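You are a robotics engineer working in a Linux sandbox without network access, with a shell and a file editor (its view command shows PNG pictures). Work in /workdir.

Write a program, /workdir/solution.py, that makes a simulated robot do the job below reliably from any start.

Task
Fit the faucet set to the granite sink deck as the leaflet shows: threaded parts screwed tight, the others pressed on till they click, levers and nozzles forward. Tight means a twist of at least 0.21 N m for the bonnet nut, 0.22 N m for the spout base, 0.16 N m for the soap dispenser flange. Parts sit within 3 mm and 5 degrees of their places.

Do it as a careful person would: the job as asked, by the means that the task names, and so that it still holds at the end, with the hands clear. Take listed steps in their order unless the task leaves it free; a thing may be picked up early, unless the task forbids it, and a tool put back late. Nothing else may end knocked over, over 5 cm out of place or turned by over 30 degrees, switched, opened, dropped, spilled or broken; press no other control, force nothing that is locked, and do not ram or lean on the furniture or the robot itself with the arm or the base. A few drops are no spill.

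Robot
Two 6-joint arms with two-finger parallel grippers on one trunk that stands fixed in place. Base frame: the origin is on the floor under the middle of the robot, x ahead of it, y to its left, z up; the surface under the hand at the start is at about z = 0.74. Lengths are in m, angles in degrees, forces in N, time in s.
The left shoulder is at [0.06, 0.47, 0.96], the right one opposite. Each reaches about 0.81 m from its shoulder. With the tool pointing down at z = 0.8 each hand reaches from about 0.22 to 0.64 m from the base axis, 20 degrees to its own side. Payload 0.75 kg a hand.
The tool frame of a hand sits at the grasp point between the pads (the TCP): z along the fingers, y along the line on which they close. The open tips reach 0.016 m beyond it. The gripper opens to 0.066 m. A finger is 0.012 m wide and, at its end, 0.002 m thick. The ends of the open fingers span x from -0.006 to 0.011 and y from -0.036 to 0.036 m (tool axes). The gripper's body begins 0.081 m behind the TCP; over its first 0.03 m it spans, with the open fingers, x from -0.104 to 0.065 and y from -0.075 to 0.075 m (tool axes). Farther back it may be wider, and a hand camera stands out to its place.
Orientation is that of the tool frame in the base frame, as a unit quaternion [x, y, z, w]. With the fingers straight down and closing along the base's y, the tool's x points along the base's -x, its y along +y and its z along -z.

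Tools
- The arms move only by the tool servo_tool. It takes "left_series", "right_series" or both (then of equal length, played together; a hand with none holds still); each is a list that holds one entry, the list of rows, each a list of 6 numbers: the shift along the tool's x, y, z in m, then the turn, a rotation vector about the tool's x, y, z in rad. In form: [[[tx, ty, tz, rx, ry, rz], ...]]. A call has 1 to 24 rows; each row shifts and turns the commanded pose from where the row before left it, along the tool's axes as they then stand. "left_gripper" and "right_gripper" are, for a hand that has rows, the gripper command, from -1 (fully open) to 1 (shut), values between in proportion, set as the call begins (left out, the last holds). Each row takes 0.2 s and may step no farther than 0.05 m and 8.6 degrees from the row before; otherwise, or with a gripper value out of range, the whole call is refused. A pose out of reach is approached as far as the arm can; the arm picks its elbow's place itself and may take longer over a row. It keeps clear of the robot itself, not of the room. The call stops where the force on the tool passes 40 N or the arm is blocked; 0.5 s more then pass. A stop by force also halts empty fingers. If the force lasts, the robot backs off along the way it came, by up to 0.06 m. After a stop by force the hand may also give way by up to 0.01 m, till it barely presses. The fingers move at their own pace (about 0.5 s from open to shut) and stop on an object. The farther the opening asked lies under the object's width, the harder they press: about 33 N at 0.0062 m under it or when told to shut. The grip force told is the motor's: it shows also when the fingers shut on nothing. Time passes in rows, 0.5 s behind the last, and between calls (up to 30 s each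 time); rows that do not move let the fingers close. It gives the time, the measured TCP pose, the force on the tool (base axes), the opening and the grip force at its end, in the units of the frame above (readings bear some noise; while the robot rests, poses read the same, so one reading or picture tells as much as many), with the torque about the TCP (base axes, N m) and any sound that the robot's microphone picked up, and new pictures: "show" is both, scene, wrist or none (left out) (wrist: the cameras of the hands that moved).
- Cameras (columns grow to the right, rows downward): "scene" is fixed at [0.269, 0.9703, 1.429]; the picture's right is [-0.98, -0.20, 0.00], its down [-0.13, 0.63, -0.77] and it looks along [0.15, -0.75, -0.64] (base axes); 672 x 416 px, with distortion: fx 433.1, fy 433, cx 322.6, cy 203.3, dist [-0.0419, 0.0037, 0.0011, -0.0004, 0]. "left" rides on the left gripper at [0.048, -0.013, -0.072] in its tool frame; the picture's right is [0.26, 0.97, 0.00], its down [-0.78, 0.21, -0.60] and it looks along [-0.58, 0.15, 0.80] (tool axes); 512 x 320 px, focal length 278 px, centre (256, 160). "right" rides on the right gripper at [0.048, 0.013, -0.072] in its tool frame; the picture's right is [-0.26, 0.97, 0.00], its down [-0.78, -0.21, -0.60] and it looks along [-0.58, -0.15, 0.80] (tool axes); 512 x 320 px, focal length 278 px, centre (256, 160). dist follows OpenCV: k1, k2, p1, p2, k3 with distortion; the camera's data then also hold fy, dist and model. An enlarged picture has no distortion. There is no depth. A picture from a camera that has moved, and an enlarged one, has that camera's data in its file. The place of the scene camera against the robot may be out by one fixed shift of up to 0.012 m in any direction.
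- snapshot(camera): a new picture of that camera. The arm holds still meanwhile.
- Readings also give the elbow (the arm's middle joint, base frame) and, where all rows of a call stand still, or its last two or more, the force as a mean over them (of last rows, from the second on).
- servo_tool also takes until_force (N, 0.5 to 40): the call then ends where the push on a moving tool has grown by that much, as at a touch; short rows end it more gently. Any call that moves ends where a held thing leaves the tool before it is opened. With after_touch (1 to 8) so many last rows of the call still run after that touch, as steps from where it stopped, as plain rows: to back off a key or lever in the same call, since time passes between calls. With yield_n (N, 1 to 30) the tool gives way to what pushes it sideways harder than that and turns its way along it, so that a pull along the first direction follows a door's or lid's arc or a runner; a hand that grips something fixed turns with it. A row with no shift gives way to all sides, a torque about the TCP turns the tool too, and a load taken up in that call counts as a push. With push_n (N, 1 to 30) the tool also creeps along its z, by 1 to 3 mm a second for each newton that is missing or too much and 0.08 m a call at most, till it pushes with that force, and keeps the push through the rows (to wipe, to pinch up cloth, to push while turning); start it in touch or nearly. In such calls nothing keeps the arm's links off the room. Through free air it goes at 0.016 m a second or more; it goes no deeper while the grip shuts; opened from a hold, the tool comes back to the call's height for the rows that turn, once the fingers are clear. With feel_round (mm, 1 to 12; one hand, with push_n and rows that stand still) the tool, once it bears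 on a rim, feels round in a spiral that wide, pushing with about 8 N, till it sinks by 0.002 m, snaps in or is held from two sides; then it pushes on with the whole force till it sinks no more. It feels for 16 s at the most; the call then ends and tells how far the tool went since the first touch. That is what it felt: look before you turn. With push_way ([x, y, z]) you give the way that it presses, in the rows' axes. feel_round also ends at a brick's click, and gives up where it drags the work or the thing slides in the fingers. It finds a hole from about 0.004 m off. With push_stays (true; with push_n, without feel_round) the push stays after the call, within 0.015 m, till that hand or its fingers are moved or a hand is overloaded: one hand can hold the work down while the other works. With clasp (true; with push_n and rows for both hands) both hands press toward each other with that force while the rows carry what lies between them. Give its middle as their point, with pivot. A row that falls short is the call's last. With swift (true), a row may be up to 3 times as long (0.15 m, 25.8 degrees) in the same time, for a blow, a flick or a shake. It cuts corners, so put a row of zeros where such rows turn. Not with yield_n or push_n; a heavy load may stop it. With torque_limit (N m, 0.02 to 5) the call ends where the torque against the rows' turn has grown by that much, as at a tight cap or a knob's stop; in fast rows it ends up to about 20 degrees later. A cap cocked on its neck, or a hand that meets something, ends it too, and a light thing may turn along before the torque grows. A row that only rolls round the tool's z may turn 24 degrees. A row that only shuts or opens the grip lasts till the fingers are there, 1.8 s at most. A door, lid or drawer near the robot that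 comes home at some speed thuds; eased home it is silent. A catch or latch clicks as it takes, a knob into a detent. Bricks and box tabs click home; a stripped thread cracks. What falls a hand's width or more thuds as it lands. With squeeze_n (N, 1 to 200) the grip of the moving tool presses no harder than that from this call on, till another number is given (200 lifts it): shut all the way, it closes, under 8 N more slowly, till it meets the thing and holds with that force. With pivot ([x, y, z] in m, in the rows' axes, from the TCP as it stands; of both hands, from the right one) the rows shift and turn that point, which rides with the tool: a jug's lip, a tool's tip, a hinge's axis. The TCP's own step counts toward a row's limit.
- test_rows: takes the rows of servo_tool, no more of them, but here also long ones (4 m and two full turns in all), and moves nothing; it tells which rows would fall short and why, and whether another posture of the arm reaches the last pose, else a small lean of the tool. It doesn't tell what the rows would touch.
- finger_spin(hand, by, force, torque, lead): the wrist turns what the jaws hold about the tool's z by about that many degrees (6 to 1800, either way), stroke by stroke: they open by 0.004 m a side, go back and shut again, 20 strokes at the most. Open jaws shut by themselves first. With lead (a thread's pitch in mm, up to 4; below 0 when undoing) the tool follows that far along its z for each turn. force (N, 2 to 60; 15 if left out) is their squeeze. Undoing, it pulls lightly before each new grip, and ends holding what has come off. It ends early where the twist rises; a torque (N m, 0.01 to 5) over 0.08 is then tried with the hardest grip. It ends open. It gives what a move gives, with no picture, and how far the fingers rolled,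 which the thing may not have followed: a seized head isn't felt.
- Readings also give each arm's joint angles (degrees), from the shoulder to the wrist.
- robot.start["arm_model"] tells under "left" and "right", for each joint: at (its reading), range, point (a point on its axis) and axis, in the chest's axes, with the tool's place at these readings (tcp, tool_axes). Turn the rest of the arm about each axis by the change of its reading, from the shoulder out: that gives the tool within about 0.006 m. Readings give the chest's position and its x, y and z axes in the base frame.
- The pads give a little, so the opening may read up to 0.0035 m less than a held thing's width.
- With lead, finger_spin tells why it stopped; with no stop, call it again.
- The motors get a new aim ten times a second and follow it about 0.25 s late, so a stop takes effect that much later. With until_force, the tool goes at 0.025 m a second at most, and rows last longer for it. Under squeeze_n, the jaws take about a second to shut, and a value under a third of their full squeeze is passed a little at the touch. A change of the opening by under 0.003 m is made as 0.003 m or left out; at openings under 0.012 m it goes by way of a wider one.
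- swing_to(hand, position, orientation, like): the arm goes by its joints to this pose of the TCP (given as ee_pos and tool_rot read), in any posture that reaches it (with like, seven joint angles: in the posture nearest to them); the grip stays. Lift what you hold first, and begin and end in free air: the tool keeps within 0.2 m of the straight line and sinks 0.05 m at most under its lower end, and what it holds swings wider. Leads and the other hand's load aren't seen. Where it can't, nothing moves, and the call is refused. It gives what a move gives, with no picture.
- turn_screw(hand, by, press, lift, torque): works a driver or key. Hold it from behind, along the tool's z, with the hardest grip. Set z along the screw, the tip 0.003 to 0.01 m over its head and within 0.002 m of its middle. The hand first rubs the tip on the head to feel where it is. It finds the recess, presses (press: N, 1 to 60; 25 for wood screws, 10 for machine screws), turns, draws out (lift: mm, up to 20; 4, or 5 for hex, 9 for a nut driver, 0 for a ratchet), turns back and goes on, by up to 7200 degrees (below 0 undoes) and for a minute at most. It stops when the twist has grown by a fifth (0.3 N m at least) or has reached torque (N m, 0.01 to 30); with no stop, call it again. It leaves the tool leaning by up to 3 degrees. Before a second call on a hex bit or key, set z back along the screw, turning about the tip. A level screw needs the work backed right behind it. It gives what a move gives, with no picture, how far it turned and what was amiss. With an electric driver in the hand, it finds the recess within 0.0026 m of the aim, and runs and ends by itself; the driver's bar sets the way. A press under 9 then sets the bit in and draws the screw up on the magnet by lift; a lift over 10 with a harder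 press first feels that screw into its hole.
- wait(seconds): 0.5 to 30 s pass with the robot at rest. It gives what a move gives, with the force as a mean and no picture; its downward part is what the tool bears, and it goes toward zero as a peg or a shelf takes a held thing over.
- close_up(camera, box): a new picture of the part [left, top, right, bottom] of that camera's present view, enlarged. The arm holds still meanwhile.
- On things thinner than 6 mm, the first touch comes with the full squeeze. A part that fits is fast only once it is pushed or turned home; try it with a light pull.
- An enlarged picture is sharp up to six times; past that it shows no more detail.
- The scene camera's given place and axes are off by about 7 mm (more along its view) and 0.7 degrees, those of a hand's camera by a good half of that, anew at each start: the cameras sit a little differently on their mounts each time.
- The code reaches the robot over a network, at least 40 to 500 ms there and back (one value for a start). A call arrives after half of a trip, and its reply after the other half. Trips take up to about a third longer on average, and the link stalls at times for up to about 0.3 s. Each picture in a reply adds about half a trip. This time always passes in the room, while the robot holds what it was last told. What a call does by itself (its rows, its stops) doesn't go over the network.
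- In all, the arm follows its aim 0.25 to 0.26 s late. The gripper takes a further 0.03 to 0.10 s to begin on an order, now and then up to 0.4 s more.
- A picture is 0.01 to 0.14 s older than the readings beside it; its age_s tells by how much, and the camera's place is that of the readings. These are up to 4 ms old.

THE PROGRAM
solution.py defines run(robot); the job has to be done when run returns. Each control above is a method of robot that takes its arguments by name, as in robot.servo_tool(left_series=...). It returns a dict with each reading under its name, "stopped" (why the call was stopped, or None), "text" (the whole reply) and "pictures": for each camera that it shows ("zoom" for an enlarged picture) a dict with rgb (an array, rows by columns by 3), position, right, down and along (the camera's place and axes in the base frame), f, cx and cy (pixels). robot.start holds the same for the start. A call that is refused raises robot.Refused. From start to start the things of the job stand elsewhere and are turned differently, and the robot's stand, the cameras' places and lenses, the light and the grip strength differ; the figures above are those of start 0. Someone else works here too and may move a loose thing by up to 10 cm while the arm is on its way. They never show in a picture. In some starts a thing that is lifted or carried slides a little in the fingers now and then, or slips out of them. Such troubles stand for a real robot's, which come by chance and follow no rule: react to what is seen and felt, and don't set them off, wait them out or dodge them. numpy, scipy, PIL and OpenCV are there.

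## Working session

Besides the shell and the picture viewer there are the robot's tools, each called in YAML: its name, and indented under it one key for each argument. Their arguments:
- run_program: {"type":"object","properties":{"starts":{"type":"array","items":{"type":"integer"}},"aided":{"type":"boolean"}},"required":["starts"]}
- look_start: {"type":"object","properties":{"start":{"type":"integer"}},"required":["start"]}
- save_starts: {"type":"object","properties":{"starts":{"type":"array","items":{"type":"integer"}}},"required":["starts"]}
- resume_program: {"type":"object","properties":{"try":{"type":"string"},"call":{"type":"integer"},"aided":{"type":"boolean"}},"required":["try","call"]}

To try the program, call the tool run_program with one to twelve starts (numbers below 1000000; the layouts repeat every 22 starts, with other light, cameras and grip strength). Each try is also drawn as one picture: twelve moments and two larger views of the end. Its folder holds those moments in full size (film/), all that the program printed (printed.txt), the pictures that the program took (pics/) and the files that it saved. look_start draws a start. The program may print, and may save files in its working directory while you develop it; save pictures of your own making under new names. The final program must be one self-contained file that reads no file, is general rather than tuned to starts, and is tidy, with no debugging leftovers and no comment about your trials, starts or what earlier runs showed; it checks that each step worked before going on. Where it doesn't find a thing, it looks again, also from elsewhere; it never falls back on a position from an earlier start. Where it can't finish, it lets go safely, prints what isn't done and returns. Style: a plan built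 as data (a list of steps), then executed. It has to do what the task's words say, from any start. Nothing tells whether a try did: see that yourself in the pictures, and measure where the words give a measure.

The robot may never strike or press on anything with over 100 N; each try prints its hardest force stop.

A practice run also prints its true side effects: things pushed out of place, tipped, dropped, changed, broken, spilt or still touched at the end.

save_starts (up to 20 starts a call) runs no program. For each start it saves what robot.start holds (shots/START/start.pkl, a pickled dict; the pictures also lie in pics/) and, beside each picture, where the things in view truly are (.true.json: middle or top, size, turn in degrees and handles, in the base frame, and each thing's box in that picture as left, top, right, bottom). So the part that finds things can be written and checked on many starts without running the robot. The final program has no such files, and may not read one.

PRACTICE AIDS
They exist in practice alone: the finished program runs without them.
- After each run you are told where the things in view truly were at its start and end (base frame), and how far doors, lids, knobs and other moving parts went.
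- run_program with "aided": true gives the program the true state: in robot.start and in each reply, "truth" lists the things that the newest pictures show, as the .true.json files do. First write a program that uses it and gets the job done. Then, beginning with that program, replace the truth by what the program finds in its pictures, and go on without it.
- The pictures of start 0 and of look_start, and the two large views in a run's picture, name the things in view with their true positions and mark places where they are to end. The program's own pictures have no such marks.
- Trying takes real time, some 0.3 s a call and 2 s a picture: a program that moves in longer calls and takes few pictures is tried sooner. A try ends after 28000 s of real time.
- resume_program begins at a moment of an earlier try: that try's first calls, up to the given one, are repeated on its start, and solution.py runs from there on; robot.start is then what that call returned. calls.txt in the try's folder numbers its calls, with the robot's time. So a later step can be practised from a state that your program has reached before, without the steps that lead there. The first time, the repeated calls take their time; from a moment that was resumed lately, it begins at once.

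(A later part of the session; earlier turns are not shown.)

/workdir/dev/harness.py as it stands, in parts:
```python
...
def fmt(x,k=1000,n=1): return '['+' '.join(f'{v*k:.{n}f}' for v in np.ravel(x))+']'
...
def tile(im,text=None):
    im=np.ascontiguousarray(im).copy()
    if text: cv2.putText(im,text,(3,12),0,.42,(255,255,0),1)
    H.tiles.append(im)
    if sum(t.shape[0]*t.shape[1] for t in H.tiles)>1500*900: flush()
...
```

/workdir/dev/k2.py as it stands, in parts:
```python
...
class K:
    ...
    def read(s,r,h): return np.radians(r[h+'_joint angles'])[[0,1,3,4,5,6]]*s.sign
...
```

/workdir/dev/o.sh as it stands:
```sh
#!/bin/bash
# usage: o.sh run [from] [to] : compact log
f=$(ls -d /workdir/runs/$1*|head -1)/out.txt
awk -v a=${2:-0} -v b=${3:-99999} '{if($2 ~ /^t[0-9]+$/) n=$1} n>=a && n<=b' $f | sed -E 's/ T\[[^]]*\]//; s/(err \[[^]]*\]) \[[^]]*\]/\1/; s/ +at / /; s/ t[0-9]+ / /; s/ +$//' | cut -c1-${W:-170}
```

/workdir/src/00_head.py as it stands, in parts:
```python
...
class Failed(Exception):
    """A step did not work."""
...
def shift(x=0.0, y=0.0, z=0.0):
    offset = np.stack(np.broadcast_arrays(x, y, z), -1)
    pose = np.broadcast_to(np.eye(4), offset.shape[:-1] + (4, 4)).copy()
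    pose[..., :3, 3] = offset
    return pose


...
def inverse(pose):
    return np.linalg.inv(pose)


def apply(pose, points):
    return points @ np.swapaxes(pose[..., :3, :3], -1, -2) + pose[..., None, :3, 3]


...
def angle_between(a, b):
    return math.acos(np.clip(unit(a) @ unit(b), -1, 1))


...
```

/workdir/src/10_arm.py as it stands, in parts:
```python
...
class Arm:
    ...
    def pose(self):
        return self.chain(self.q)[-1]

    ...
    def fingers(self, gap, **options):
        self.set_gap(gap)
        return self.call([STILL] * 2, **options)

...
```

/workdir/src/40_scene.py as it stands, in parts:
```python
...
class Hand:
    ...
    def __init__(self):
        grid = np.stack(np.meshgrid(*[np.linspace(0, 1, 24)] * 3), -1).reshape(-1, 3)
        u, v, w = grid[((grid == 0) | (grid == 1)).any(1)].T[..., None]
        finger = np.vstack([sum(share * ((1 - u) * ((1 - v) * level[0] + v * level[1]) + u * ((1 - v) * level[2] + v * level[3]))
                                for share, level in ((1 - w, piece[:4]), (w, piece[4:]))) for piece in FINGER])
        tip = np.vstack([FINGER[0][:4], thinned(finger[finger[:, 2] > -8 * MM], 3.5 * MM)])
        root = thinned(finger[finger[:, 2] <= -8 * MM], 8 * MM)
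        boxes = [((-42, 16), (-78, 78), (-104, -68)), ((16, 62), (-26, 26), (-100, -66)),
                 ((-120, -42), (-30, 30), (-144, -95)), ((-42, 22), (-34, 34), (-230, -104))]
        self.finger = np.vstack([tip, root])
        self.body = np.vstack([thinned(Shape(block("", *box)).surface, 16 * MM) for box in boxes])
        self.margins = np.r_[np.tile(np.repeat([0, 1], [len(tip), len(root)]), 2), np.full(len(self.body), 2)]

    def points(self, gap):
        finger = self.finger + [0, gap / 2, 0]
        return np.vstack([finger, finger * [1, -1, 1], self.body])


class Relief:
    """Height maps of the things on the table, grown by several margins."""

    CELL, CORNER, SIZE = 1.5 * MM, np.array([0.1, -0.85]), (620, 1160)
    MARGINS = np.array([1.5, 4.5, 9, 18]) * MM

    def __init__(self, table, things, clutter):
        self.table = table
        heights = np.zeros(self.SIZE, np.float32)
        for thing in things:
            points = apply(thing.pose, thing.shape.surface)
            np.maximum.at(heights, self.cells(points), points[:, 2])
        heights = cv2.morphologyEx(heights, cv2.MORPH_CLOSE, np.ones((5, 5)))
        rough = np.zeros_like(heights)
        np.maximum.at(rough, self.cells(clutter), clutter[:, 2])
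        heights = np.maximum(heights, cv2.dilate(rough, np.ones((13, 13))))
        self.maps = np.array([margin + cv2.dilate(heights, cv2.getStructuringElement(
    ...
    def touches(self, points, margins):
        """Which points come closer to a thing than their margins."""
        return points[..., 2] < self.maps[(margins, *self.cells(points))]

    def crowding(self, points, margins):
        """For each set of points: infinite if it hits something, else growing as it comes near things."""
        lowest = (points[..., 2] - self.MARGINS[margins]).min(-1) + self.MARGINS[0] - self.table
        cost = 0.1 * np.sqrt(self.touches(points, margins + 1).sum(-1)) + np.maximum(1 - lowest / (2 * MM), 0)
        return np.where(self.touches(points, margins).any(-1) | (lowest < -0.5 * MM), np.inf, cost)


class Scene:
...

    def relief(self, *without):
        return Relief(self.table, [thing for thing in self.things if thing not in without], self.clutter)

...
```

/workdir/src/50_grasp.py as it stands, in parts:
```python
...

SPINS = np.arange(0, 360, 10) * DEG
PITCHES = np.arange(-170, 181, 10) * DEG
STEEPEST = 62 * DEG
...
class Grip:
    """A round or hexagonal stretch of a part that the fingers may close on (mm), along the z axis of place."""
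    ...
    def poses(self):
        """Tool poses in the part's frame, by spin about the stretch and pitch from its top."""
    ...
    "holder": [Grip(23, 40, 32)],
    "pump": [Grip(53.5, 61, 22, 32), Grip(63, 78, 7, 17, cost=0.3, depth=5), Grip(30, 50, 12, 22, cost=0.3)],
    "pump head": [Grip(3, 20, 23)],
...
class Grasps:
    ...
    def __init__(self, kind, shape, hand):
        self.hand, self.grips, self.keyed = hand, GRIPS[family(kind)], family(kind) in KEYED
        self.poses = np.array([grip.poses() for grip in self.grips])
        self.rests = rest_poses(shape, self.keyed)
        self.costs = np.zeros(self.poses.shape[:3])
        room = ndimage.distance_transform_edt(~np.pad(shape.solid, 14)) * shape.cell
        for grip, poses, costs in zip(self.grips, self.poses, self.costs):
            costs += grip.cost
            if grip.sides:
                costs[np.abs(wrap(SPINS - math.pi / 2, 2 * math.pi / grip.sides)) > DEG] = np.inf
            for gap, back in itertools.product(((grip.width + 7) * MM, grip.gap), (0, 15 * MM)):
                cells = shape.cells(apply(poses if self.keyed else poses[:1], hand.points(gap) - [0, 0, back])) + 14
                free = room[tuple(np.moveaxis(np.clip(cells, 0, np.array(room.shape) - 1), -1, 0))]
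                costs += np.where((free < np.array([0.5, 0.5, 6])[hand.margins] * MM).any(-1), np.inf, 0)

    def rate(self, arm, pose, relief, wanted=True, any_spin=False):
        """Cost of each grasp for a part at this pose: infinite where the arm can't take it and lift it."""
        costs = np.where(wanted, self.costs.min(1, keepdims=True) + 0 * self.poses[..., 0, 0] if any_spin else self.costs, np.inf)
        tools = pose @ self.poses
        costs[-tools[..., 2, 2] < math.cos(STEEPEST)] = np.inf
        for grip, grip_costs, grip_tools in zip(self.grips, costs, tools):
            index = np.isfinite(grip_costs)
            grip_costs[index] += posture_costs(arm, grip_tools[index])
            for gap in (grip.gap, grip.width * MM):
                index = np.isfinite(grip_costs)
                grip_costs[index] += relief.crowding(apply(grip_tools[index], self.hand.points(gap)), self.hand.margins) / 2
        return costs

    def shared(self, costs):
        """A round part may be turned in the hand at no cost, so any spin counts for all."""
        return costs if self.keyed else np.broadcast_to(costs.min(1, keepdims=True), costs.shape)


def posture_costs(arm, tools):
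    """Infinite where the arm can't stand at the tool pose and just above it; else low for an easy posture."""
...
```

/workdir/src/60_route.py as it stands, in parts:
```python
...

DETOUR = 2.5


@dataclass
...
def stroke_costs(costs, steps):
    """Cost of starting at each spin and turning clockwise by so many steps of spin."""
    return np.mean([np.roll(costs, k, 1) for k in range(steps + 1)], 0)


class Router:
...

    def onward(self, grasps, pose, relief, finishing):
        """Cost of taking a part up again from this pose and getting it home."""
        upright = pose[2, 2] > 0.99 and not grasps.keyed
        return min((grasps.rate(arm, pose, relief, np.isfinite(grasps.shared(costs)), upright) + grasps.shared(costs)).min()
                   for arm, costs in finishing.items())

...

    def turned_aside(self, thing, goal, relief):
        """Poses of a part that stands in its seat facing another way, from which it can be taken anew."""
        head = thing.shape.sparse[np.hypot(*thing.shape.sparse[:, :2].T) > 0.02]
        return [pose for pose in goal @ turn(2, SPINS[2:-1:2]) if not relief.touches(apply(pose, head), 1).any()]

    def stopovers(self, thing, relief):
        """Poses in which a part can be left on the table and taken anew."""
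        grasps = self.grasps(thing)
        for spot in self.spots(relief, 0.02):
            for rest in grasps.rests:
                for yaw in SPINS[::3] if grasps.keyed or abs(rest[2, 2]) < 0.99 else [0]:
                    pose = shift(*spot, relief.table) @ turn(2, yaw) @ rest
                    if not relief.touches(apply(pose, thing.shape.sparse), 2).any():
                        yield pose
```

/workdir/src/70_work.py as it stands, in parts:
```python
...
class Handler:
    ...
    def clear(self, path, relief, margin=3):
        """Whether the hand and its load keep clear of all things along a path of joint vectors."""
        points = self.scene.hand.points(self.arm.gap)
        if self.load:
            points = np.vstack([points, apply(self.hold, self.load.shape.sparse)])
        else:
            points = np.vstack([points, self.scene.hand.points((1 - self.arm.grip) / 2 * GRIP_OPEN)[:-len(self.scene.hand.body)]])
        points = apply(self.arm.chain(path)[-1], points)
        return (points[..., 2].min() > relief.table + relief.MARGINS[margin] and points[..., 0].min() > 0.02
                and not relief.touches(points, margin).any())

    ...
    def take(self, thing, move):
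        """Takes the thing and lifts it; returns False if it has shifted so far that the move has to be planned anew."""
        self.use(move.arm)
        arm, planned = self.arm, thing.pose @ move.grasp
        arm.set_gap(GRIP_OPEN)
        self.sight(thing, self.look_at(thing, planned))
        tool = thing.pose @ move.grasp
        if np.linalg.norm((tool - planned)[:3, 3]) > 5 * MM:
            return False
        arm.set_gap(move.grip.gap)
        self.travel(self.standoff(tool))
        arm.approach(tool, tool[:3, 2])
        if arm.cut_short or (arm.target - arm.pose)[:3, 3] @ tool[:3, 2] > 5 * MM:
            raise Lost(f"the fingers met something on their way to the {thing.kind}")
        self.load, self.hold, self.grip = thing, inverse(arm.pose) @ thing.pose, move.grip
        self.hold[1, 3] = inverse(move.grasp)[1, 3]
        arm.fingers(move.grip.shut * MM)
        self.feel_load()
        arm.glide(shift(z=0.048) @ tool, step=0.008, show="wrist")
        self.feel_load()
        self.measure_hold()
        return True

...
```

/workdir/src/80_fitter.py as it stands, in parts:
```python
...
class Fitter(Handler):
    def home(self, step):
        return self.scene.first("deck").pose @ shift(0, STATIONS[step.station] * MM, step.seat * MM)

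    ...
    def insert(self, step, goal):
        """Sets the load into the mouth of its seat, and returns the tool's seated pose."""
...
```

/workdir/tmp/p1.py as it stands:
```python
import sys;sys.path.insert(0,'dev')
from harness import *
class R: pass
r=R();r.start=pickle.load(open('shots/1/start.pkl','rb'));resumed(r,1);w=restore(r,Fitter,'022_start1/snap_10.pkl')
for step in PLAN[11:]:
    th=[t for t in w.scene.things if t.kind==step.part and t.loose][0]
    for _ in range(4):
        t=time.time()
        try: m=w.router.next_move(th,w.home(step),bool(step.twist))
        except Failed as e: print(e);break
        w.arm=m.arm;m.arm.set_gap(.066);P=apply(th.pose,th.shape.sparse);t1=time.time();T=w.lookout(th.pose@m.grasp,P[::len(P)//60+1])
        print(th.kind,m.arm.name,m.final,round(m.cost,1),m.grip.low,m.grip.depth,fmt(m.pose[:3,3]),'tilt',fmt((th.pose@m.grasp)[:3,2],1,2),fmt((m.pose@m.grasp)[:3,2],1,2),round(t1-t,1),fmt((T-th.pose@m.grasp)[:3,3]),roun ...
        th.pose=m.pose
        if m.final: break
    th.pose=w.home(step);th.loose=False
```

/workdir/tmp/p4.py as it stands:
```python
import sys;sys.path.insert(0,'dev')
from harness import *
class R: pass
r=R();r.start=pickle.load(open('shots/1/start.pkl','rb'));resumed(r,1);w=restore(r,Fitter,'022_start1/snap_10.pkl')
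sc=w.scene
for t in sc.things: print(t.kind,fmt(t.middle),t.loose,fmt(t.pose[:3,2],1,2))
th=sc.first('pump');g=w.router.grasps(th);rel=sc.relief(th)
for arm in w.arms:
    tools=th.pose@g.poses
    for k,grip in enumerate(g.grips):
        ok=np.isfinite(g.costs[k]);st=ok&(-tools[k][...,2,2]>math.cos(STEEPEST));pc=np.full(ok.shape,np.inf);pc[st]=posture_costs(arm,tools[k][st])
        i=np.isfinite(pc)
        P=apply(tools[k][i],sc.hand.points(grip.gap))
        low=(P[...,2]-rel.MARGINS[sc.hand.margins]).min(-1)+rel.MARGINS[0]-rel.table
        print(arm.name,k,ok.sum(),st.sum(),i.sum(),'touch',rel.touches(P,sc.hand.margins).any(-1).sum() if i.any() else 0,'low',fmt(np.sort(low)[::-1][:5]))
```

View /workdir/tmp/a.png

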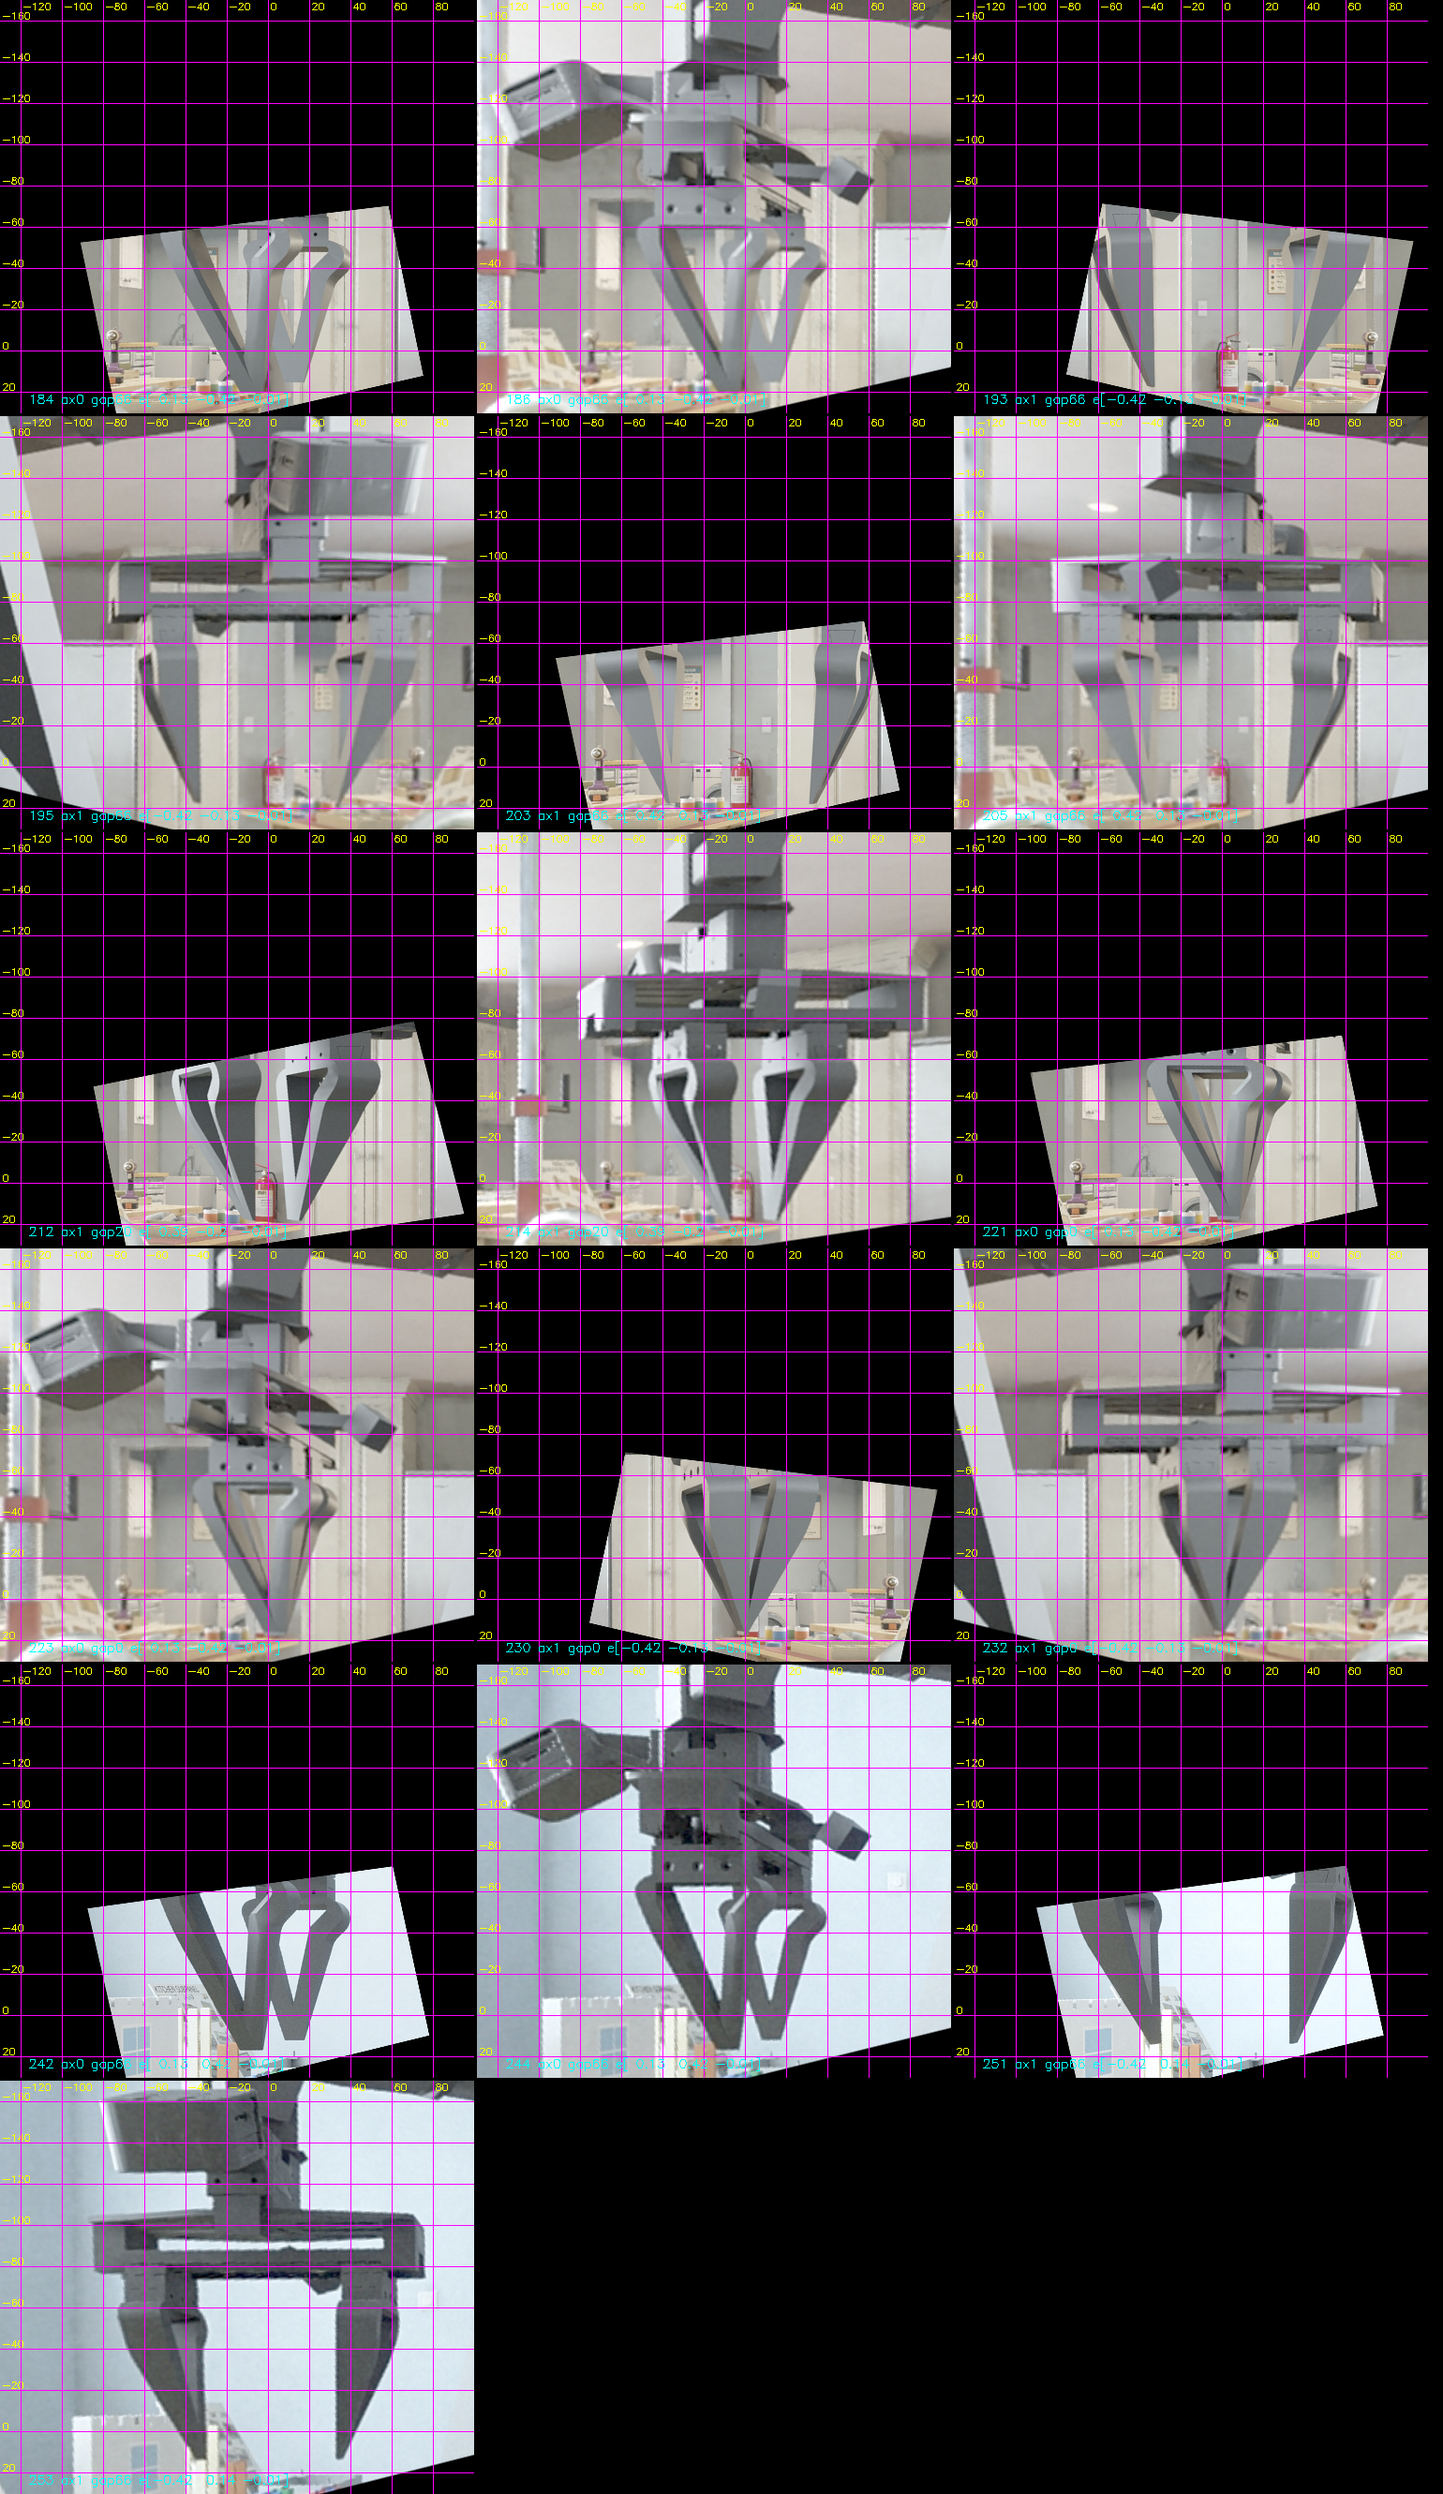

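```bash
cd /workdir; python3 - <<'EOF'
import re
def sub(f,a,b):
    s=open(f).read();assert a in s,(f,a);open(f,'w').write(s.replace(a,b))
sub('src/40_scene.py','''[((-42, 16), (-78, 78), (-104, -68)), ((16, 62), (-26, 26), (-100, -66)),
                 ((-120, -42), (-30, 30), (-144, -95)),''','''[((-24, 26), (-77, 77), (-104, -69)), ((26, 62), (-26, 26), (-100, -66)),
                 ((-120, -24), (-30, 30), (-144, -95)),''')
sub('src/40_scene.py','''    def crowding(self, points, margins):
        """For each set of points: infinite if it hits something, else growing as it comes near things."""
        lowest = (points[..., 2] - self.MARGINS[margins]).min(-1) + self.MARGINS[0] - self.table
        cost = 0.1 * np.sqrt(self.touches(points, margins + 1).sum(-1)) + np.maximum(1 - lowest / (2 * MM), 0)
        return np.where(self.touches(points, margins).any(-1) | (lowest < -0.5 * MM), np.inf, cost)''','''    def crowding(self, points, margins, dip=0.5 * MM):
        """For each set of points: infinite if it hits something, else growing as it comes near things.

        The fingertips may be aimed into the table by the dip, since the arm gives way.
        """
        lowest = (points[..., 2] - self.MARGINS[margins] - dip * (margins > 0)).min(-1) + self.MARGINS[0] - self.table
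        cost = 0.1 * np.sqrt(self.touches(points, margins + 1).sum(-1)) + np.maximum(1 - lowest / (2 * MM), 0)
        return np.where(self.touches(points, margins).any(-1) | (lowest < -dip), np.inf, cost)''')
sub('src/50_grasp.py','''            for gap in (grip.gap, grip.width * MM):
                index = np.isfinite(grip_costs)
                grip_costs[index] += relief.crowding(apply(grip_tools[index], self.hand.points(gap)), self.hand.margins) / 2''','''            for gap, dip in ((grip.gap, 3.5 * MM), (grip.width * MM, 0.5 * MM)):
                index = np.isfinite(grip_costs)
                grip_costs[index] += relief.crowding(apply(grip_tools[index], self.hand.points(gap)), self.hand.margins, dip) / 2''')
sub('src/50_grasp.py','''Grip(30, 50, 12, 22, cost=0.3)],''','''Grip(30, 50, 12, 22, cost=0.3),
             Grip(53.5, 61, 22, 31, cost=1.5, depth=3), Grip(30, 50, 12, 21, cost=1.5, depth=2.7)],''')
sub('src/70_work.py','''        self.load, self.hold, self.grip = thing, inverse(arm.pose) @ thing.pose, move.grip
        self.hold[1, 3] = inverse(move.grasp)[1, 3]
        arm.fingers(move.grip.shut * MM)
''','''        arm.fingers(move.grip.shut * MM)
        self.load, self.hold, self.grip = thing, inverse(arm.pose) @ thing.pose, move.grip
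        self.hold[1, 3] = inverse(move.grasp)[1, 3]
''')
EOF
python3 tmp/p1.py
```

```text
red button right False 3.8 10 9.0 [438.0 -2.0 736.2] tilt [0.08 0.33 -0.94] [0.06 0.34 -0.94] 0.4 [0.0 0.0 30.0] 0.1
red button left True 0.6 10 9.0 [621.7 231.8 863.2] tilt [0.06 -0.34 -0.94] [0.29 -0.18 -0.94] 0.2 [0.0 0.0 30.0] 0.1
cap left True 1.5 2.5 9.0 [623.2 311.8 824.2] tilt [0.22 0.26 -0.94] [0.21 -0.27 -0.94] 0.2 [-9.6 -11.5 30.0] 0.1
cover left True 3.8 27 9.0 [623.2 311.8 802.2] tilt [0.46 0.15 -0.88] [0.74 -0.45 -0.50] 0.3 [0.0 0.0 50.0] 0.1
flange right True 1.8 9 9.0 [615.6 -88.2 802.2] tilt [0.53 -0.36 -0.77] [0.33 0.55 -0.77] 0.2 [-12.4 8.4 30.0] 0.1
holder right True 2.1 23 9.0 [617.1 -8.2 788.2] tilt [0.76 -0.07 -0.64] [0.72 0.25 -0.64] 0.2 [-29.9 2.8 30.0] 0.1
no way to take the pump
pump head left False 4.0 3 9.0 [394.9 64.9 736.2] tilt [0.02 -0.17 -0.98] [-0.06 -0.16 -0.98] 1.9 [0.0 0.0 50.0] 0.1
pump head right True 0.9 3 9.0 [615.6 -88.2 840.2] tilt [0.00 0.50 -0.87] [0.44 0.24 -0.87] 0.2 [-15.0 -45.0 30.0] 0.1
sprayer left False 9.1 34 9.0 [405.7 156.6 748.6] tilt [0.24 0.05 -0.97] [-0.35 -0.02 -0.94] 9.6 [-26.0 14.9 30.0] 0.1
sprayer left True 5.5 19 9.0 [617.1 -8.2 798.2] tilt [0.61 0.42 -0.67] [0.58 -0.44 -0.68] 19.4 [-20.2 6.5 30.0] 0.1
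spout left True 2.3 -9 9.0 [620.2 151.8 815.2] tilt [0.63 0.01 -0.77] [0.64 -0.01 -0.77] 1.7 [-119.8 -30.7 30.0] 0.1
```

```bash
cd /workdir; cat >> tmp/p4.py <<'EOF'
arm=w.arms[1];print(arm.upper,arm.fore,arm.hand,arm.shoulder,arm.crank/DEG)
for k,grip in enumerate(g.grips):
    tools=(th.pose@g.poses)[k];ok=np.isfinite(g.costs[k]);st=ok&(-tools[...,2,2]>math.cos(STEEPEST));pc=np.full(ok.shape,np.inf);pc[st]=posture_costs(arm,tools[st])
    for s,p in np.argwhere(np.isfinite(pc)):
        T=tools[s,p];P=apply(T,sc.hand.points(grip.gap));t=rel.touches(P,sc.hand.margins)
        if k>=2: print(k,s,PITCHES[p]/DEG,fmt(T[:3,2],1,2),round(pc[s,p],1),t.sum(),fmt(P[t].mean(0)) if t.any() else '',fmt((P[:,2]-rel.MARGINS[sc.hand.margins]).min()+.0015-rel.table),fmt([(P[sc.hand.margins==m,2]).min()-rel.table for m in range(3)]))
EOF
python3 tmp/p4.py | tail -38
```

```text
right 2 792 157 10 touch 9 low [-5.7 -6.2 -6.2 -6.6 -6.6]
right 3 1296 268 13 touch 13 low [-3.3 -3.3 -3.8 -3.8 -5.0]
right 4 828 170 11 touch 10 low [-2.7 -2.7 -3.3 -3.3 -3.9]
0.3058331244322629 0.29995069594851753 0.19971154197992663 [ 0.06   -0.47    0.9602] 11.240240149954351
2 13 110.0 [0.65 0.53 -0.55] 5.5 3 [630.5 -316.7 765.5] [-10.9] [-7.7 1.7 -3.4]
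2 14 90.0 [0.61 0.21 -0.76] 2.7 7 [624.9 -299.8 772.1] [-6.2] [-6.2 9.0 24.6]
2 14 100.0 [0.58 0.37 -0.72] 2.8 4 [623.8 -308.0 772.1] [-6.6] [-6.6 8.6 19.7]
2 30 -70.0 [0.84 -0.15 -0.52] 6.1 63 [620.6 -280.2 758.4] [-18.8] [-7.1 -1.1 -11.3]
2 31 -110.0 [0.65 0.53 -0.55] 4.8 0  [-18.7] [-7.7 -2.1 -11.2]
2 31 -80.0 [0.75 0.03 -0.66] 7.3 23 [617.9 -294.6 761.1] [-6.6] [-6.6 3.4 7.6]
2 31 -70.0 [0.74 -0.14 -0.66] 4.9 35 [619.7 -283.8 763.9] [-6.9] [-6.9 3.8 7.5]
2 32 -100.0 [0.58 0.37 -0.72] 3.4 3 [631.5 -312.7 768.0] [-6.6] [-6.6 4.9 16.2]
2 32 -90.0 [0.61 0.21 -0.76] 3.4 7 [627.5 -305.6 769.7] [-6.2] [-6.2 7.0 23.3]
2 32 -80.0 [0.63 0.03 -0.78] 3.1 12 [624.7 -299.7 770.9] [-5.7] [-5.7 8.6 28.3]
3 12 80.0 [0.85 0.02 -0.52] 6.0 50 [623.2 -268.4 760.4] [-11.1] [-6.6 -0.2 -3.6]
3 13 80.0 [0.75 0.03 -0.66] 4.4 23 [620.6 -268.0 767.3] [-5.2] [-5.2 5.4 14.7]
3 13 110.0 [0.65 0.53 -0.55] 5.6 11 [627.9 -304.5 766.1] [-7.4] [-7.4 2.0 0.2]
3 14 80.0 [0.63 0.03 -0.78] 2.4 10 [621.5 -273.6 776.9] [-3.3] [-3.3 11.3 32.8]
3 14 90.0 [0.61 0.21 -0.76] 2.6 9 [624.5 -291.1 775.4] [-3.8] [-3.8 11.4 29.8]
3 14 100.0 [0.58 0.37 -0.72] 2.8 7 [622.8 -301.0 774.8] [-5.0] [-5.0 10.2 24.2]
3 30 -80.0 [0.85 0.02 -0.52] 7.4 68 [619.7 -279.9 759.7] [-16.2] [-6.6 -1.1 -8.7]
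3 31 -110.0 [0.65 0.53 -0.55] 4.8 6 [627.2 -312.3 761.1] [-15.1] [-7.4 -1.8 -7.6]
3 31 -80.0 [0.75 0.03 -0.66] 6.5 30 [614.2 -284.9 765.1] [-5.2] [-5.2 4.9 12.5]
3 31 -70.0 [0.74 -0.14 -0.66] 4.9 32 [617.1 -266.6 764.7] [-5.5] [-5.5 5.2 12.3]
3 32 -100.0 [0.58 0.37 -0.72] 3.5 7 [626.0 -306.1 771.6] [-5.0] [-5.0 6.6 20.7]
3 32 -90.0 [0.61 0.21 -0.76] 3.4 11 [623.7 -298.7 773.6] [-3.8] [-3.8 9.4 28.5]
3 32 -80.0 [0.63 0.03 -0.78] 3.1 15 [618.8 -286.2 776.2] [-3.3] [-3.3 11.0 33.5]
4 13 80.0 [0.75 0.03 -0.66] 5.2 21 [620.9 -285.5 765.1] [-4.0] [-4.0 6.6 12.0]
4 14 80.0 [0.63 0.03 -0.78] 2.4 10 [623.6 -292.2 774.3] [-2.7] [-2.7 11.8 30.2]
4 14 90.0 [0.61 0.21 -0.76] 2.7 7 [622.9 -300.5 774.6] [-3.3] [-3.3 11.9 27.1]
4 14 100.0 [0.58 0.37 -0.72] 2.8 3 [627.8 -306.6 772.9] [-3.9] [-3.9 11.3 22.1]
4 30 -70.0 [0.84 -0.15 -0.52] 6.1 64 [618.9 -279.1 760.0] [-16.9] [-4.8 1.3 -9.4]
4 31 -110.0 [0.65 0.53 -0.55] 4.8 0  [-16.7] [-5.3 0.3 -9.2]
4 31 -80.0 [0.75 0.03 -0.66] 7.5 23 [617.0 -295.4 762.9] [-4.0] [-4.0 6.0 9.8]
4 31 -70.0 [0.74 -0.14 -0.66] 5.0 34 [619.5 -281.8 765.3] [-4.1] [-4.1 6.6 9.9]
4 32 -100.0 [0.58 0.37 -0.72] 3.4 3 [629.5 -314.0 770.4] [-3.9] [-3.9 7.7 18.7]
4 32 -90.0 [0.61 0.21 -0.76] 3.4 7 [625.5 -306.3 772.2] [-3.3] [-3.3 9.8 25.8]
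4 32 -80.0 [0.63 0.03 -0.78] 3.1 12 [622.6 -299.9 773.5] [-2.7] [-2.7 11.5 31.0]
```

```bash
cd /workdir; cat > dev/ed.py <<'EOF'
def sub(f,a,b,n=1):
    s=open('/workdir/'+f).read();assert s.count(a)>=1,(f,a[:60]);assert n is None or s.count(a)==n,(f,a[:60],s.count(a));open('/workdir/'+f,'w').write(s.replace(a,b))
def between(f,a,b,new):
    s=open('/workdir/'+f).read();i=s.index(a);j=s.index(b,i+1) if b else len(s);open('/workdir/'+f,'w').write(s[:i]+new+s[j:])
EOF
python3 - <<'EOF'
import sys;sys.path.insert(0,'dev')
from ed import *
sub('src/50_grasp.py','SPINS = np.arange(0, 360, 10) * DEG','SPINS = np.arange(0, 360, 5) * DEG')
between('src/50_grasp.py','            for gap, back in itertools','    def shared','''            points = np.vstack([hand.points(gap) - [0, 0, back] for gap in ((grip.width + 7) * MM, grip.gap) for back in (0, 15 * MM)])
            needed = np.tile(np.array([0.5, 0.5, 6])[hand.margins] * MM, 4)
            for spin in range(len(SPINS)) if self.keyed else [slice(None)]:
                cells = np.clip(shape.cells(apply(poses[spin if self.keyed else 0], points)) + 14, 0, np.array(room.shape) - 1)
                costs[spin] += np.where((room[tuple(np.moveaxis(cells, -1, 0))] < needed).any(-1), np.inf, 0)

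    def rate(self, arm, pose, relief, budget=np.inf, any_spin=False):
        """Cost of each grasp for a part at this pose: infinite where the arm can't take and lift it within the budget."""
        costs = self.costs.min(1, keepdims=True) + 0 * self.poses[..., 0, 0] if any_spin else self.costs.copy()
        costs[-self.poses[..., :3, 2] @ pose[2, :3] < math.cos(STEEPEST)] = np.inf
        index = costs < budget
        costs[index] += posture_costs(arm, pose @ self.poses[index])
        for k, grip in enumerate(self.grips):
            for gap, dip in ((grip.gap, 3.5 * MM), (grip.width * MM, 0.5 * MM)):
                for index in np.array_split(np.argwhere((costs < budget)[k]), 4):
                    points = apply(pose @ self.poses[(k, *index.T)], self.hand.points(gap))
                    costs[(k, *index.T)] += relief.crowding(points, self.hand.margins, dip) / 2
        return np.where(costs < budget, costs, np.inf)

''')
sub('src/40_scene.py','''    MARGINS = np.array([1.5, 4.5, 9, 18]) * MM

    def __init__(self, table, things, clutter):
        self.table = table
''','''
    def __init__(self, table, things, clutter, caution):
        self.table, self.margins = table, np.maximum(np.array([1.5, 4.5, 9, 18]) * caution, 1.5) * MM
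''')
sub('src/40_scene.py','self.MARGINS','self.margins',None)
sub('src/70_work.py','relief.MARGINS','relief.margins',None)
sub('src/40_scene.py','''    def relief(self, *without):
        return Relief(self.table, [thing for thing in self.things if thing not in without], self.clutter)''','''    def relief(self, without=None, caution=1.0):
        return Relief(self.table, [thing for thing in self.things if thing is not without], self.clutter, caution)''')
between('src/60_route.py','    def onward(','    def turned_aside','''    def onward(self, grasps, pose, relief, finishing, budget):
        """Cost of taking a part up again from this pose and getting it home."""
        upright = pose[2, 2] > 0.99 and not grasps.keyed
        return min((grasps.rate(arm, pose, relief, budget - grasps.shared(costs), upright) + grasps.shared(costs)).min()
                   for arm, costs in finishing.items())

    def next_move(self, thing, goal, threaded=False):
        for caution in (1.0, 0.33):
            move = self.search(thing, goal, threaded, self.scene.relief(thing, caution))
            if move.cost < HOPELESS:
                return move
        raise Failed(f"there is no way to bring the {thing.kind}")

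    def search(self, thing, goal, threaded, relief):
        grasps = self.grasps(thing)
        taking = {arm: grasps.rate(arm, thing.pose, relief) for arm in self.arms}
        fitting = {arm: grasps.rate(arm, goal, relief, any_spin=not grasps.keyed) for arm in self.arms}
        if threaded:
            fitting = {arm: np.minimum(stroke_costs(costs, 12), stroke_costs(costs, 6) + 1.5) for arm, costs in fitting.items()}
        best = min(self.best(grasps, arm, taking[arm], fitting[arm], goal, True) for arm in self.arms)
        best.cost, finishing = min(best.cost, HOPELESS), dict(fitting)
        least = DETOUR + 1 + sum(min(costs.min() for costs in end.values()) for end in (taking, fitting))
        if thing.kind == "sprayer" and best.cost > least:
            for pose in self.turned_aside(thing, goal, relief):
                onward = DETOUR + self.onward(grasps, pose, relief, fitting, best.cost)
                for arm in self.arms:
                    leaving = grasps.rate(arm, pose, relief, best.cost - onward) + onward
                    finishing[arm] = np.minimum(finishing[arm], leaving)
                    best = min(best, self.best(grasps, arm, taking[arm], leaving, pose, False))
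        for pose in self.stopovers(thing, relief):
            if best.cost <= least:
                break
            for arm in self.arms:
                budget = best.cost - DETOUR - min(costs.min() for costs in fitting.values()) - grasps.shared(taking[arm])
                leaving = grasps.rate(arm, shift(z=2.5 * MM) @ pose, relief, budget, not grasps.keyed)
                move = self.best(grasps, arm, taking[arm], leaving + DETOUR, pose, False)
                if move < best:
                    progress = angle_between(thing.pose[:3, 2], UP) - angle_between(pose[:3, 2], UP)
                    move.cost += min(self.onward(grasps, pose, relief, finishing, best.cost - move.cost), 30 - 5 * progress)
                    best = min(best, move)
        return best

''')
sub('src/60_route.py','DETOUR = 2.5\n','DETOUR = 2.5\nHOPELESS = 60\n')
sub('src/60_route.py','SPINS[2:-1:2]','SPINS[4:-3:4]')
sub('src/60_route.py','SPINS[::3]','SPINS[::6]')
EOF
python3 tmp/p1.py
```

```text
red button right False 3.8 10 9.0 [438.0 -2.0 736.2] tilt [0.33 -0.10 -0.94] [0.31 0.14 -0.94] 0.4 [0.0 0.0 30.0] 0.1
red button left True 0.6 10 9.0 [621.7 231.8 863.2] tilt [0.31 -0.14 -0.94] [0.29 -0.18 -0.94] 0.2 [0.0 0.0 30.0] 0.1
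cap left True 1.5 2.5 9.0 [623.2 311.8 824.2] tilt [0.22 0.26 -0.94] [0.31 -0.15 -0.94] 0.2 [-9.6 -11.5 30.0] 0.1
cover left True 3.8 27 9.0 [623.2 311.8 802.2] tilt [0.46 0.15 -0.88] [0.74 -0.45 -0.50] 0.3 [0.0 0.0 50.0] 0.1
flange right True 1.4 9 9.0 [615.6 -88.2 802.2] tilt [0.47 -0.16 -0.87] [0.22 0.45 -0.87] 0.3 [-14.2 4.9 30.0] 0.1
holder right True 2.1 23 9.0 [617.1 -8.2 788.2] tilt [0.67 0.38 -0.64] [0.72 0.25 -0.64] 0.3 [-26.1 -14.8 30.0] 0.1
pump right False 14.3 30 2.7 [358.8 -106.7 738.7] tilt [0.54 0.20 -0.81] [0.06 -0.15 -0.99] 4.1 [0.0 0.0 50.0] 0.1
pump right True 3.8 63 5 [615.6 -88.2 774.2] tilt [-0.26 0.26 -0.93] [0.85 -0.17 -0.50] 0.4 [-6.7 13.4 30.0] 0.1
pump head left False 4.3 3 9.0 [388.9 -20.9 736.2] tilt [0.25 0.23 -0.94] [-0.09 -0.33 -0.94] 0.8 [-12.1 -31.3 50.0] 0.1
pump head right True 1.1 3 9.0 [615.6 -88.2 840.2] tilt [0.45 -0.21 -0.87] [0.41 0.28 -0.87] 0.2 [-28.1 46.2 30.0] 0.1
sprayer left False 9.1 34 9.0 [405.7 156.6 748.6] tilt [0.24 0.05 -0.97] [-0.35 -0.02 -0.94] 16.4 [-26.0 14.9 30.0] 0.1
sprayer left True 5.5 19 9.0 [617.1 -8.2 798.2] tilt [0.61 0.42 -0.67] [0.58 -0.44 -0.68] 11.6 [-20.2 6.5 30.0] 0.1
spout left True 2.3 -9 9.0 [620.2 151.8 815.2] tilt [0.63 0.01 -0.77] [0.64 -0.01 -0.77] 2.3 [-119.8 -30.7 30.0] 0.1
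```

resume_program:
  try: "022_start1"
  call: 630
  aided: true

```text
start 1: the program ran to its end; ended at 2246 s after 351 calls; force stops 0; side effects: none; picture: runs/027_start1/film.png
truly, at the start (base frame, m): granite sink deck middle [0.626, 0.106, 0.791], turned -91.0 degrees; red faucet cartridge middle [0.556, -0.235, 0.796], turned -91.0 degrees; handle escutcheon middle [0.396, 0.408, 0.758], turned 118.0 degrees; blue faucet cartridge middle [0.555, -0.291, 0.796], turned -91.0 degrees; handle escutcheon middle [0.435, -0.36, 0.758], turned -175.0 degrees; spout gasket middle [0.439, -0.26, 0.787], turned -91.0 degrees; soap pump middle [0.735, -0.301, 0.748], turned -171.0 degrees; side sprayer middle [0.478, 0.211, 0.754], turned -79.0 degrees; bonnet nut middle [0.366, 0.273, 0.748], turned -64.0 degrees; hot lever handle middle [0.489, 0.269, 0.756], turned -88.0 degrees; red index button middle [0.5, -0.233, 0.779], turned -91.0 degrees; bonnet nut middle [0.501, 0.094, 0.748], turned 143.0 degrees; cold lever handle middle [0.4, -0.049, 0.756], turned -63.0 degrees; blue index button middle [0.499, -0.289, 0.779], turned -91.0 degrees; spout base middle [0.455, -0.155, 0.76], turned 161.0 degrees; gooseneck spout middle [0.676, 0.423, 0.848], turned -90.0 degrees
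truly, at the end (base frame, m): granite sink deck middle [0.626, 0.106, 0.791], turned -91.0 degrees; handle escutcheon middle [0.626, 0.066, 0.826], turned 124.0 degrees; handle escutcheon middle [0.629, 0.226, 0.826], turned -38.0 degrees; soap pump middle [0.622, -0.094, 0.819], turned -139.0 degrees; side sprayer middle [0.618, -0.015, 0.86], turned -82.0 degrees; hot lever handle middle [0.604, 0.227, 0.861], turned -93.0 degrees; cold lever handle middle [0.601, 0.068, 0.861], turned -94.0 degrees; blue index button middle [0.625, 0.066, 0.879], turned -87.0 degrees; spout base middle [0.627, 0.146, 0.831], turned 139.0 degrees; gooseneck spout middle [0.676, 0.423, 0.848], turned -90.0 degrees; soap dispenser flange middle [0.622, -0.094, 0.82], turned -79.0 degrees; soap pump head middle [0.601, -0.093, 0.858], turned -91.0 degrees; sprayer holder middle [0.624, -0.014, 0.814], turned 167.0 degrees; air gap cover middle [0.63, 0.306, 0.837], turned 134.0 degrees; leaflet middle [0.842, 0.0, 0.873], turned -87.0 degrees; drilled parts block middle [0.518, -0.263, 0.763], turned -92.0 degrees
```

```bash
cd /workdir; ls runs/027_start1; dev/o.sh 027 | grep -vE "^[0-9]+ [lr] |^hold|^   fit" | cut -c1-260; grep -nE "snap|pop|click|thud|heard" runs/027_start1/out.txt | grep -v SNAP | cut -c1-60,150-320
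```

```text
calls.txt
film
film.png
log.pkl
out.txt
pics
printed.txt
sheet00.jpg
sheet01.jpg
sheet02.jpg
snap_11.pkl
snap_12.pkl
snap_13.pkl
snap_14.pkl
snap_15.pkl
snap_16.pkl
snap_17.pkl
solution.py
STEP red button hot valve
MOVE red button right False 3.8 10 [438.0 -2.0 736.2] tilt [0.33 -0.10 -0.94] [0.31 0.14 -0.94] real 380
MOVE red button left True 0.6 10 [621.7 231.8 863.2] tilt [0.31 -0.14 -0.94] [0.29 -0.18 -0.94] real 409
ENTERED [0.2]
pressed to -1.3316455272304184
tool says seat 60.211911020260416
CHECK seat 61.2 yaw 0.0
TRUTH [([0.629, 0.226, 0.879], [0.87, 0.888], -55.0, 0), ([0.625, 0.066, 0.879], [0.87, 0.888], -88.0, 0)]
SNAP 11 672
STEP cap air gap body
MOVE cap left True 1.5 2.5 [622.3 312.5 825.4] tilt [0.22 0.26 -0.94] [0.32 -0.12 -0.94] real 469
ENTERED [6.1]
pressed to 0.46152447379632644
tool says seat 23.462483724919416
CHECK seat 23.9 yaw 0.0
TRUTH []
SNAP 12 697
STEP cover air gap body
MOVE cover left True 3.8 27 [622.8 312.4 802.9] tilt [0.46 0.15 -0.88] [0.74 -0.44 -0.50] real 531
ENTERED [31.3]
pressed to -9.560539951520507
tool says seat -8.425083352545325
CHECK seat -2.1 yaw 0.0
TRUTH []
SNAP 13 733
STEP flange soap stud
MOVE flange right True 1.5 9 [616.7 -87.3 801.4] tilt [0.47 -0.16 -0.87] [0.22 0.45 -0.87] real 643
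ENTERED [11.7]
TWIST 0.28
tool says seat 3.3082996613790217
CHECK seat 1.3 yaw 0.0
TRUTH [([0.622, -0.094, 0.82], [0.808, 0.832], -79.0, 0)]
SNAP 14 830
STEP holder sprayer hole
MOVE holder right True 2.1 23 [619.2 -8.4 787.6] tilt [0.67 0.38 -0.64] [0.72 0.25 -0.64] real 1091
ENTERED [6.4]
pressed to -0.5293788571525404
tool says seat -14.417372172594854
CHECK seat -14.2 yaw 0.0
TRUTH [([0.624, -0.014, 0.814], [0.794, 0.834], 167.0, 0)]
SNAP 15 854
STEP pump soap stud
MOVE pump right False 14.3 30 [411.3 -171.2 738.7] tilt [0.54 0.20 -0.81] [-0.13 0.10 -0.99] real 1157
MOVE pump right True 3.5 63 [618.5 -89.3 775.4] tilt [0.32 -0.16 -0.93] [0.16 0.85 -0.50] real 1187
ENTERED [24.4]
pressed to -1.0014818893721023
tool says seat -23.799425928441508
CHECK seat -27.9 yaw 0.0
TRUTH [([0.622, -0.094, 0.819], [0.78, 0.858], -140.0, 0), ([0.391, 0.201, 0.751], [0.74, 0.763], -3.0, 0)]
SNAP 16 901
STEP pump head soap stud
MOVE pump head left False 4.4 3 [388.9 -20.9 736.2] tilt [0.25 0.23 -0.94] [-0.09 -0.33 -0.94] real 1290
MOVE pump head right True 1.1 3 [618.1 -88.6 841.2] tilt [0.45 -0.21 -0.87] [0.41 0.28 -0.87] real 1324
ENTERED [6.0]
pressed to -0.15627751689262226
tool says seat 38.06337104927634
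CHECK seat 38.8 yaw 0.7
TRUTH [([0.601, -0.093, 0.858], [0.847, 0.87], -91.0, 0)]
SNAP 17 945
STEP sprayer sprayer hole
MOVE sprayer left False 9.1 34 [378.9 203.4 748.6] tilt [0.24 0.05 -0.97] [-0.30 -0.19 -0.94] real 1427
MOVE sprayer left True 5.6 19 [619.6 -8.4 798.7] tilt [0.32 0.67 -0.67] [0.58 -0.44 -0.68] real 1474
MOVE sprayer left True 5.7 19 [619.6 -8.4 798.7] tilt [0.46 0.63 -0.62] [0.72 -0.33 -0.61] real 1495
ENTERED [26.5]
FAILED the sprayer is not in the fingers
48:667 t1499 l n3  at [623.7 231.9 891.2] err [0.2 -0.1 1.9]
86:692 t1548 l n3  at [622.8 312.9 845.2] err [1.1 0.1 2.0] 
137:728 t1626 l n4  at [617.3 316.8 839.5] err [0.9 1.1 1.6]
283:849 t1908 r n3  at [614.3 -10.4 828.1] err [0.4 0.8 1.8]
409:940 t2117 r n3  at [615.7 -90.8 862.9] err [-0.7 0.2 1.6
```

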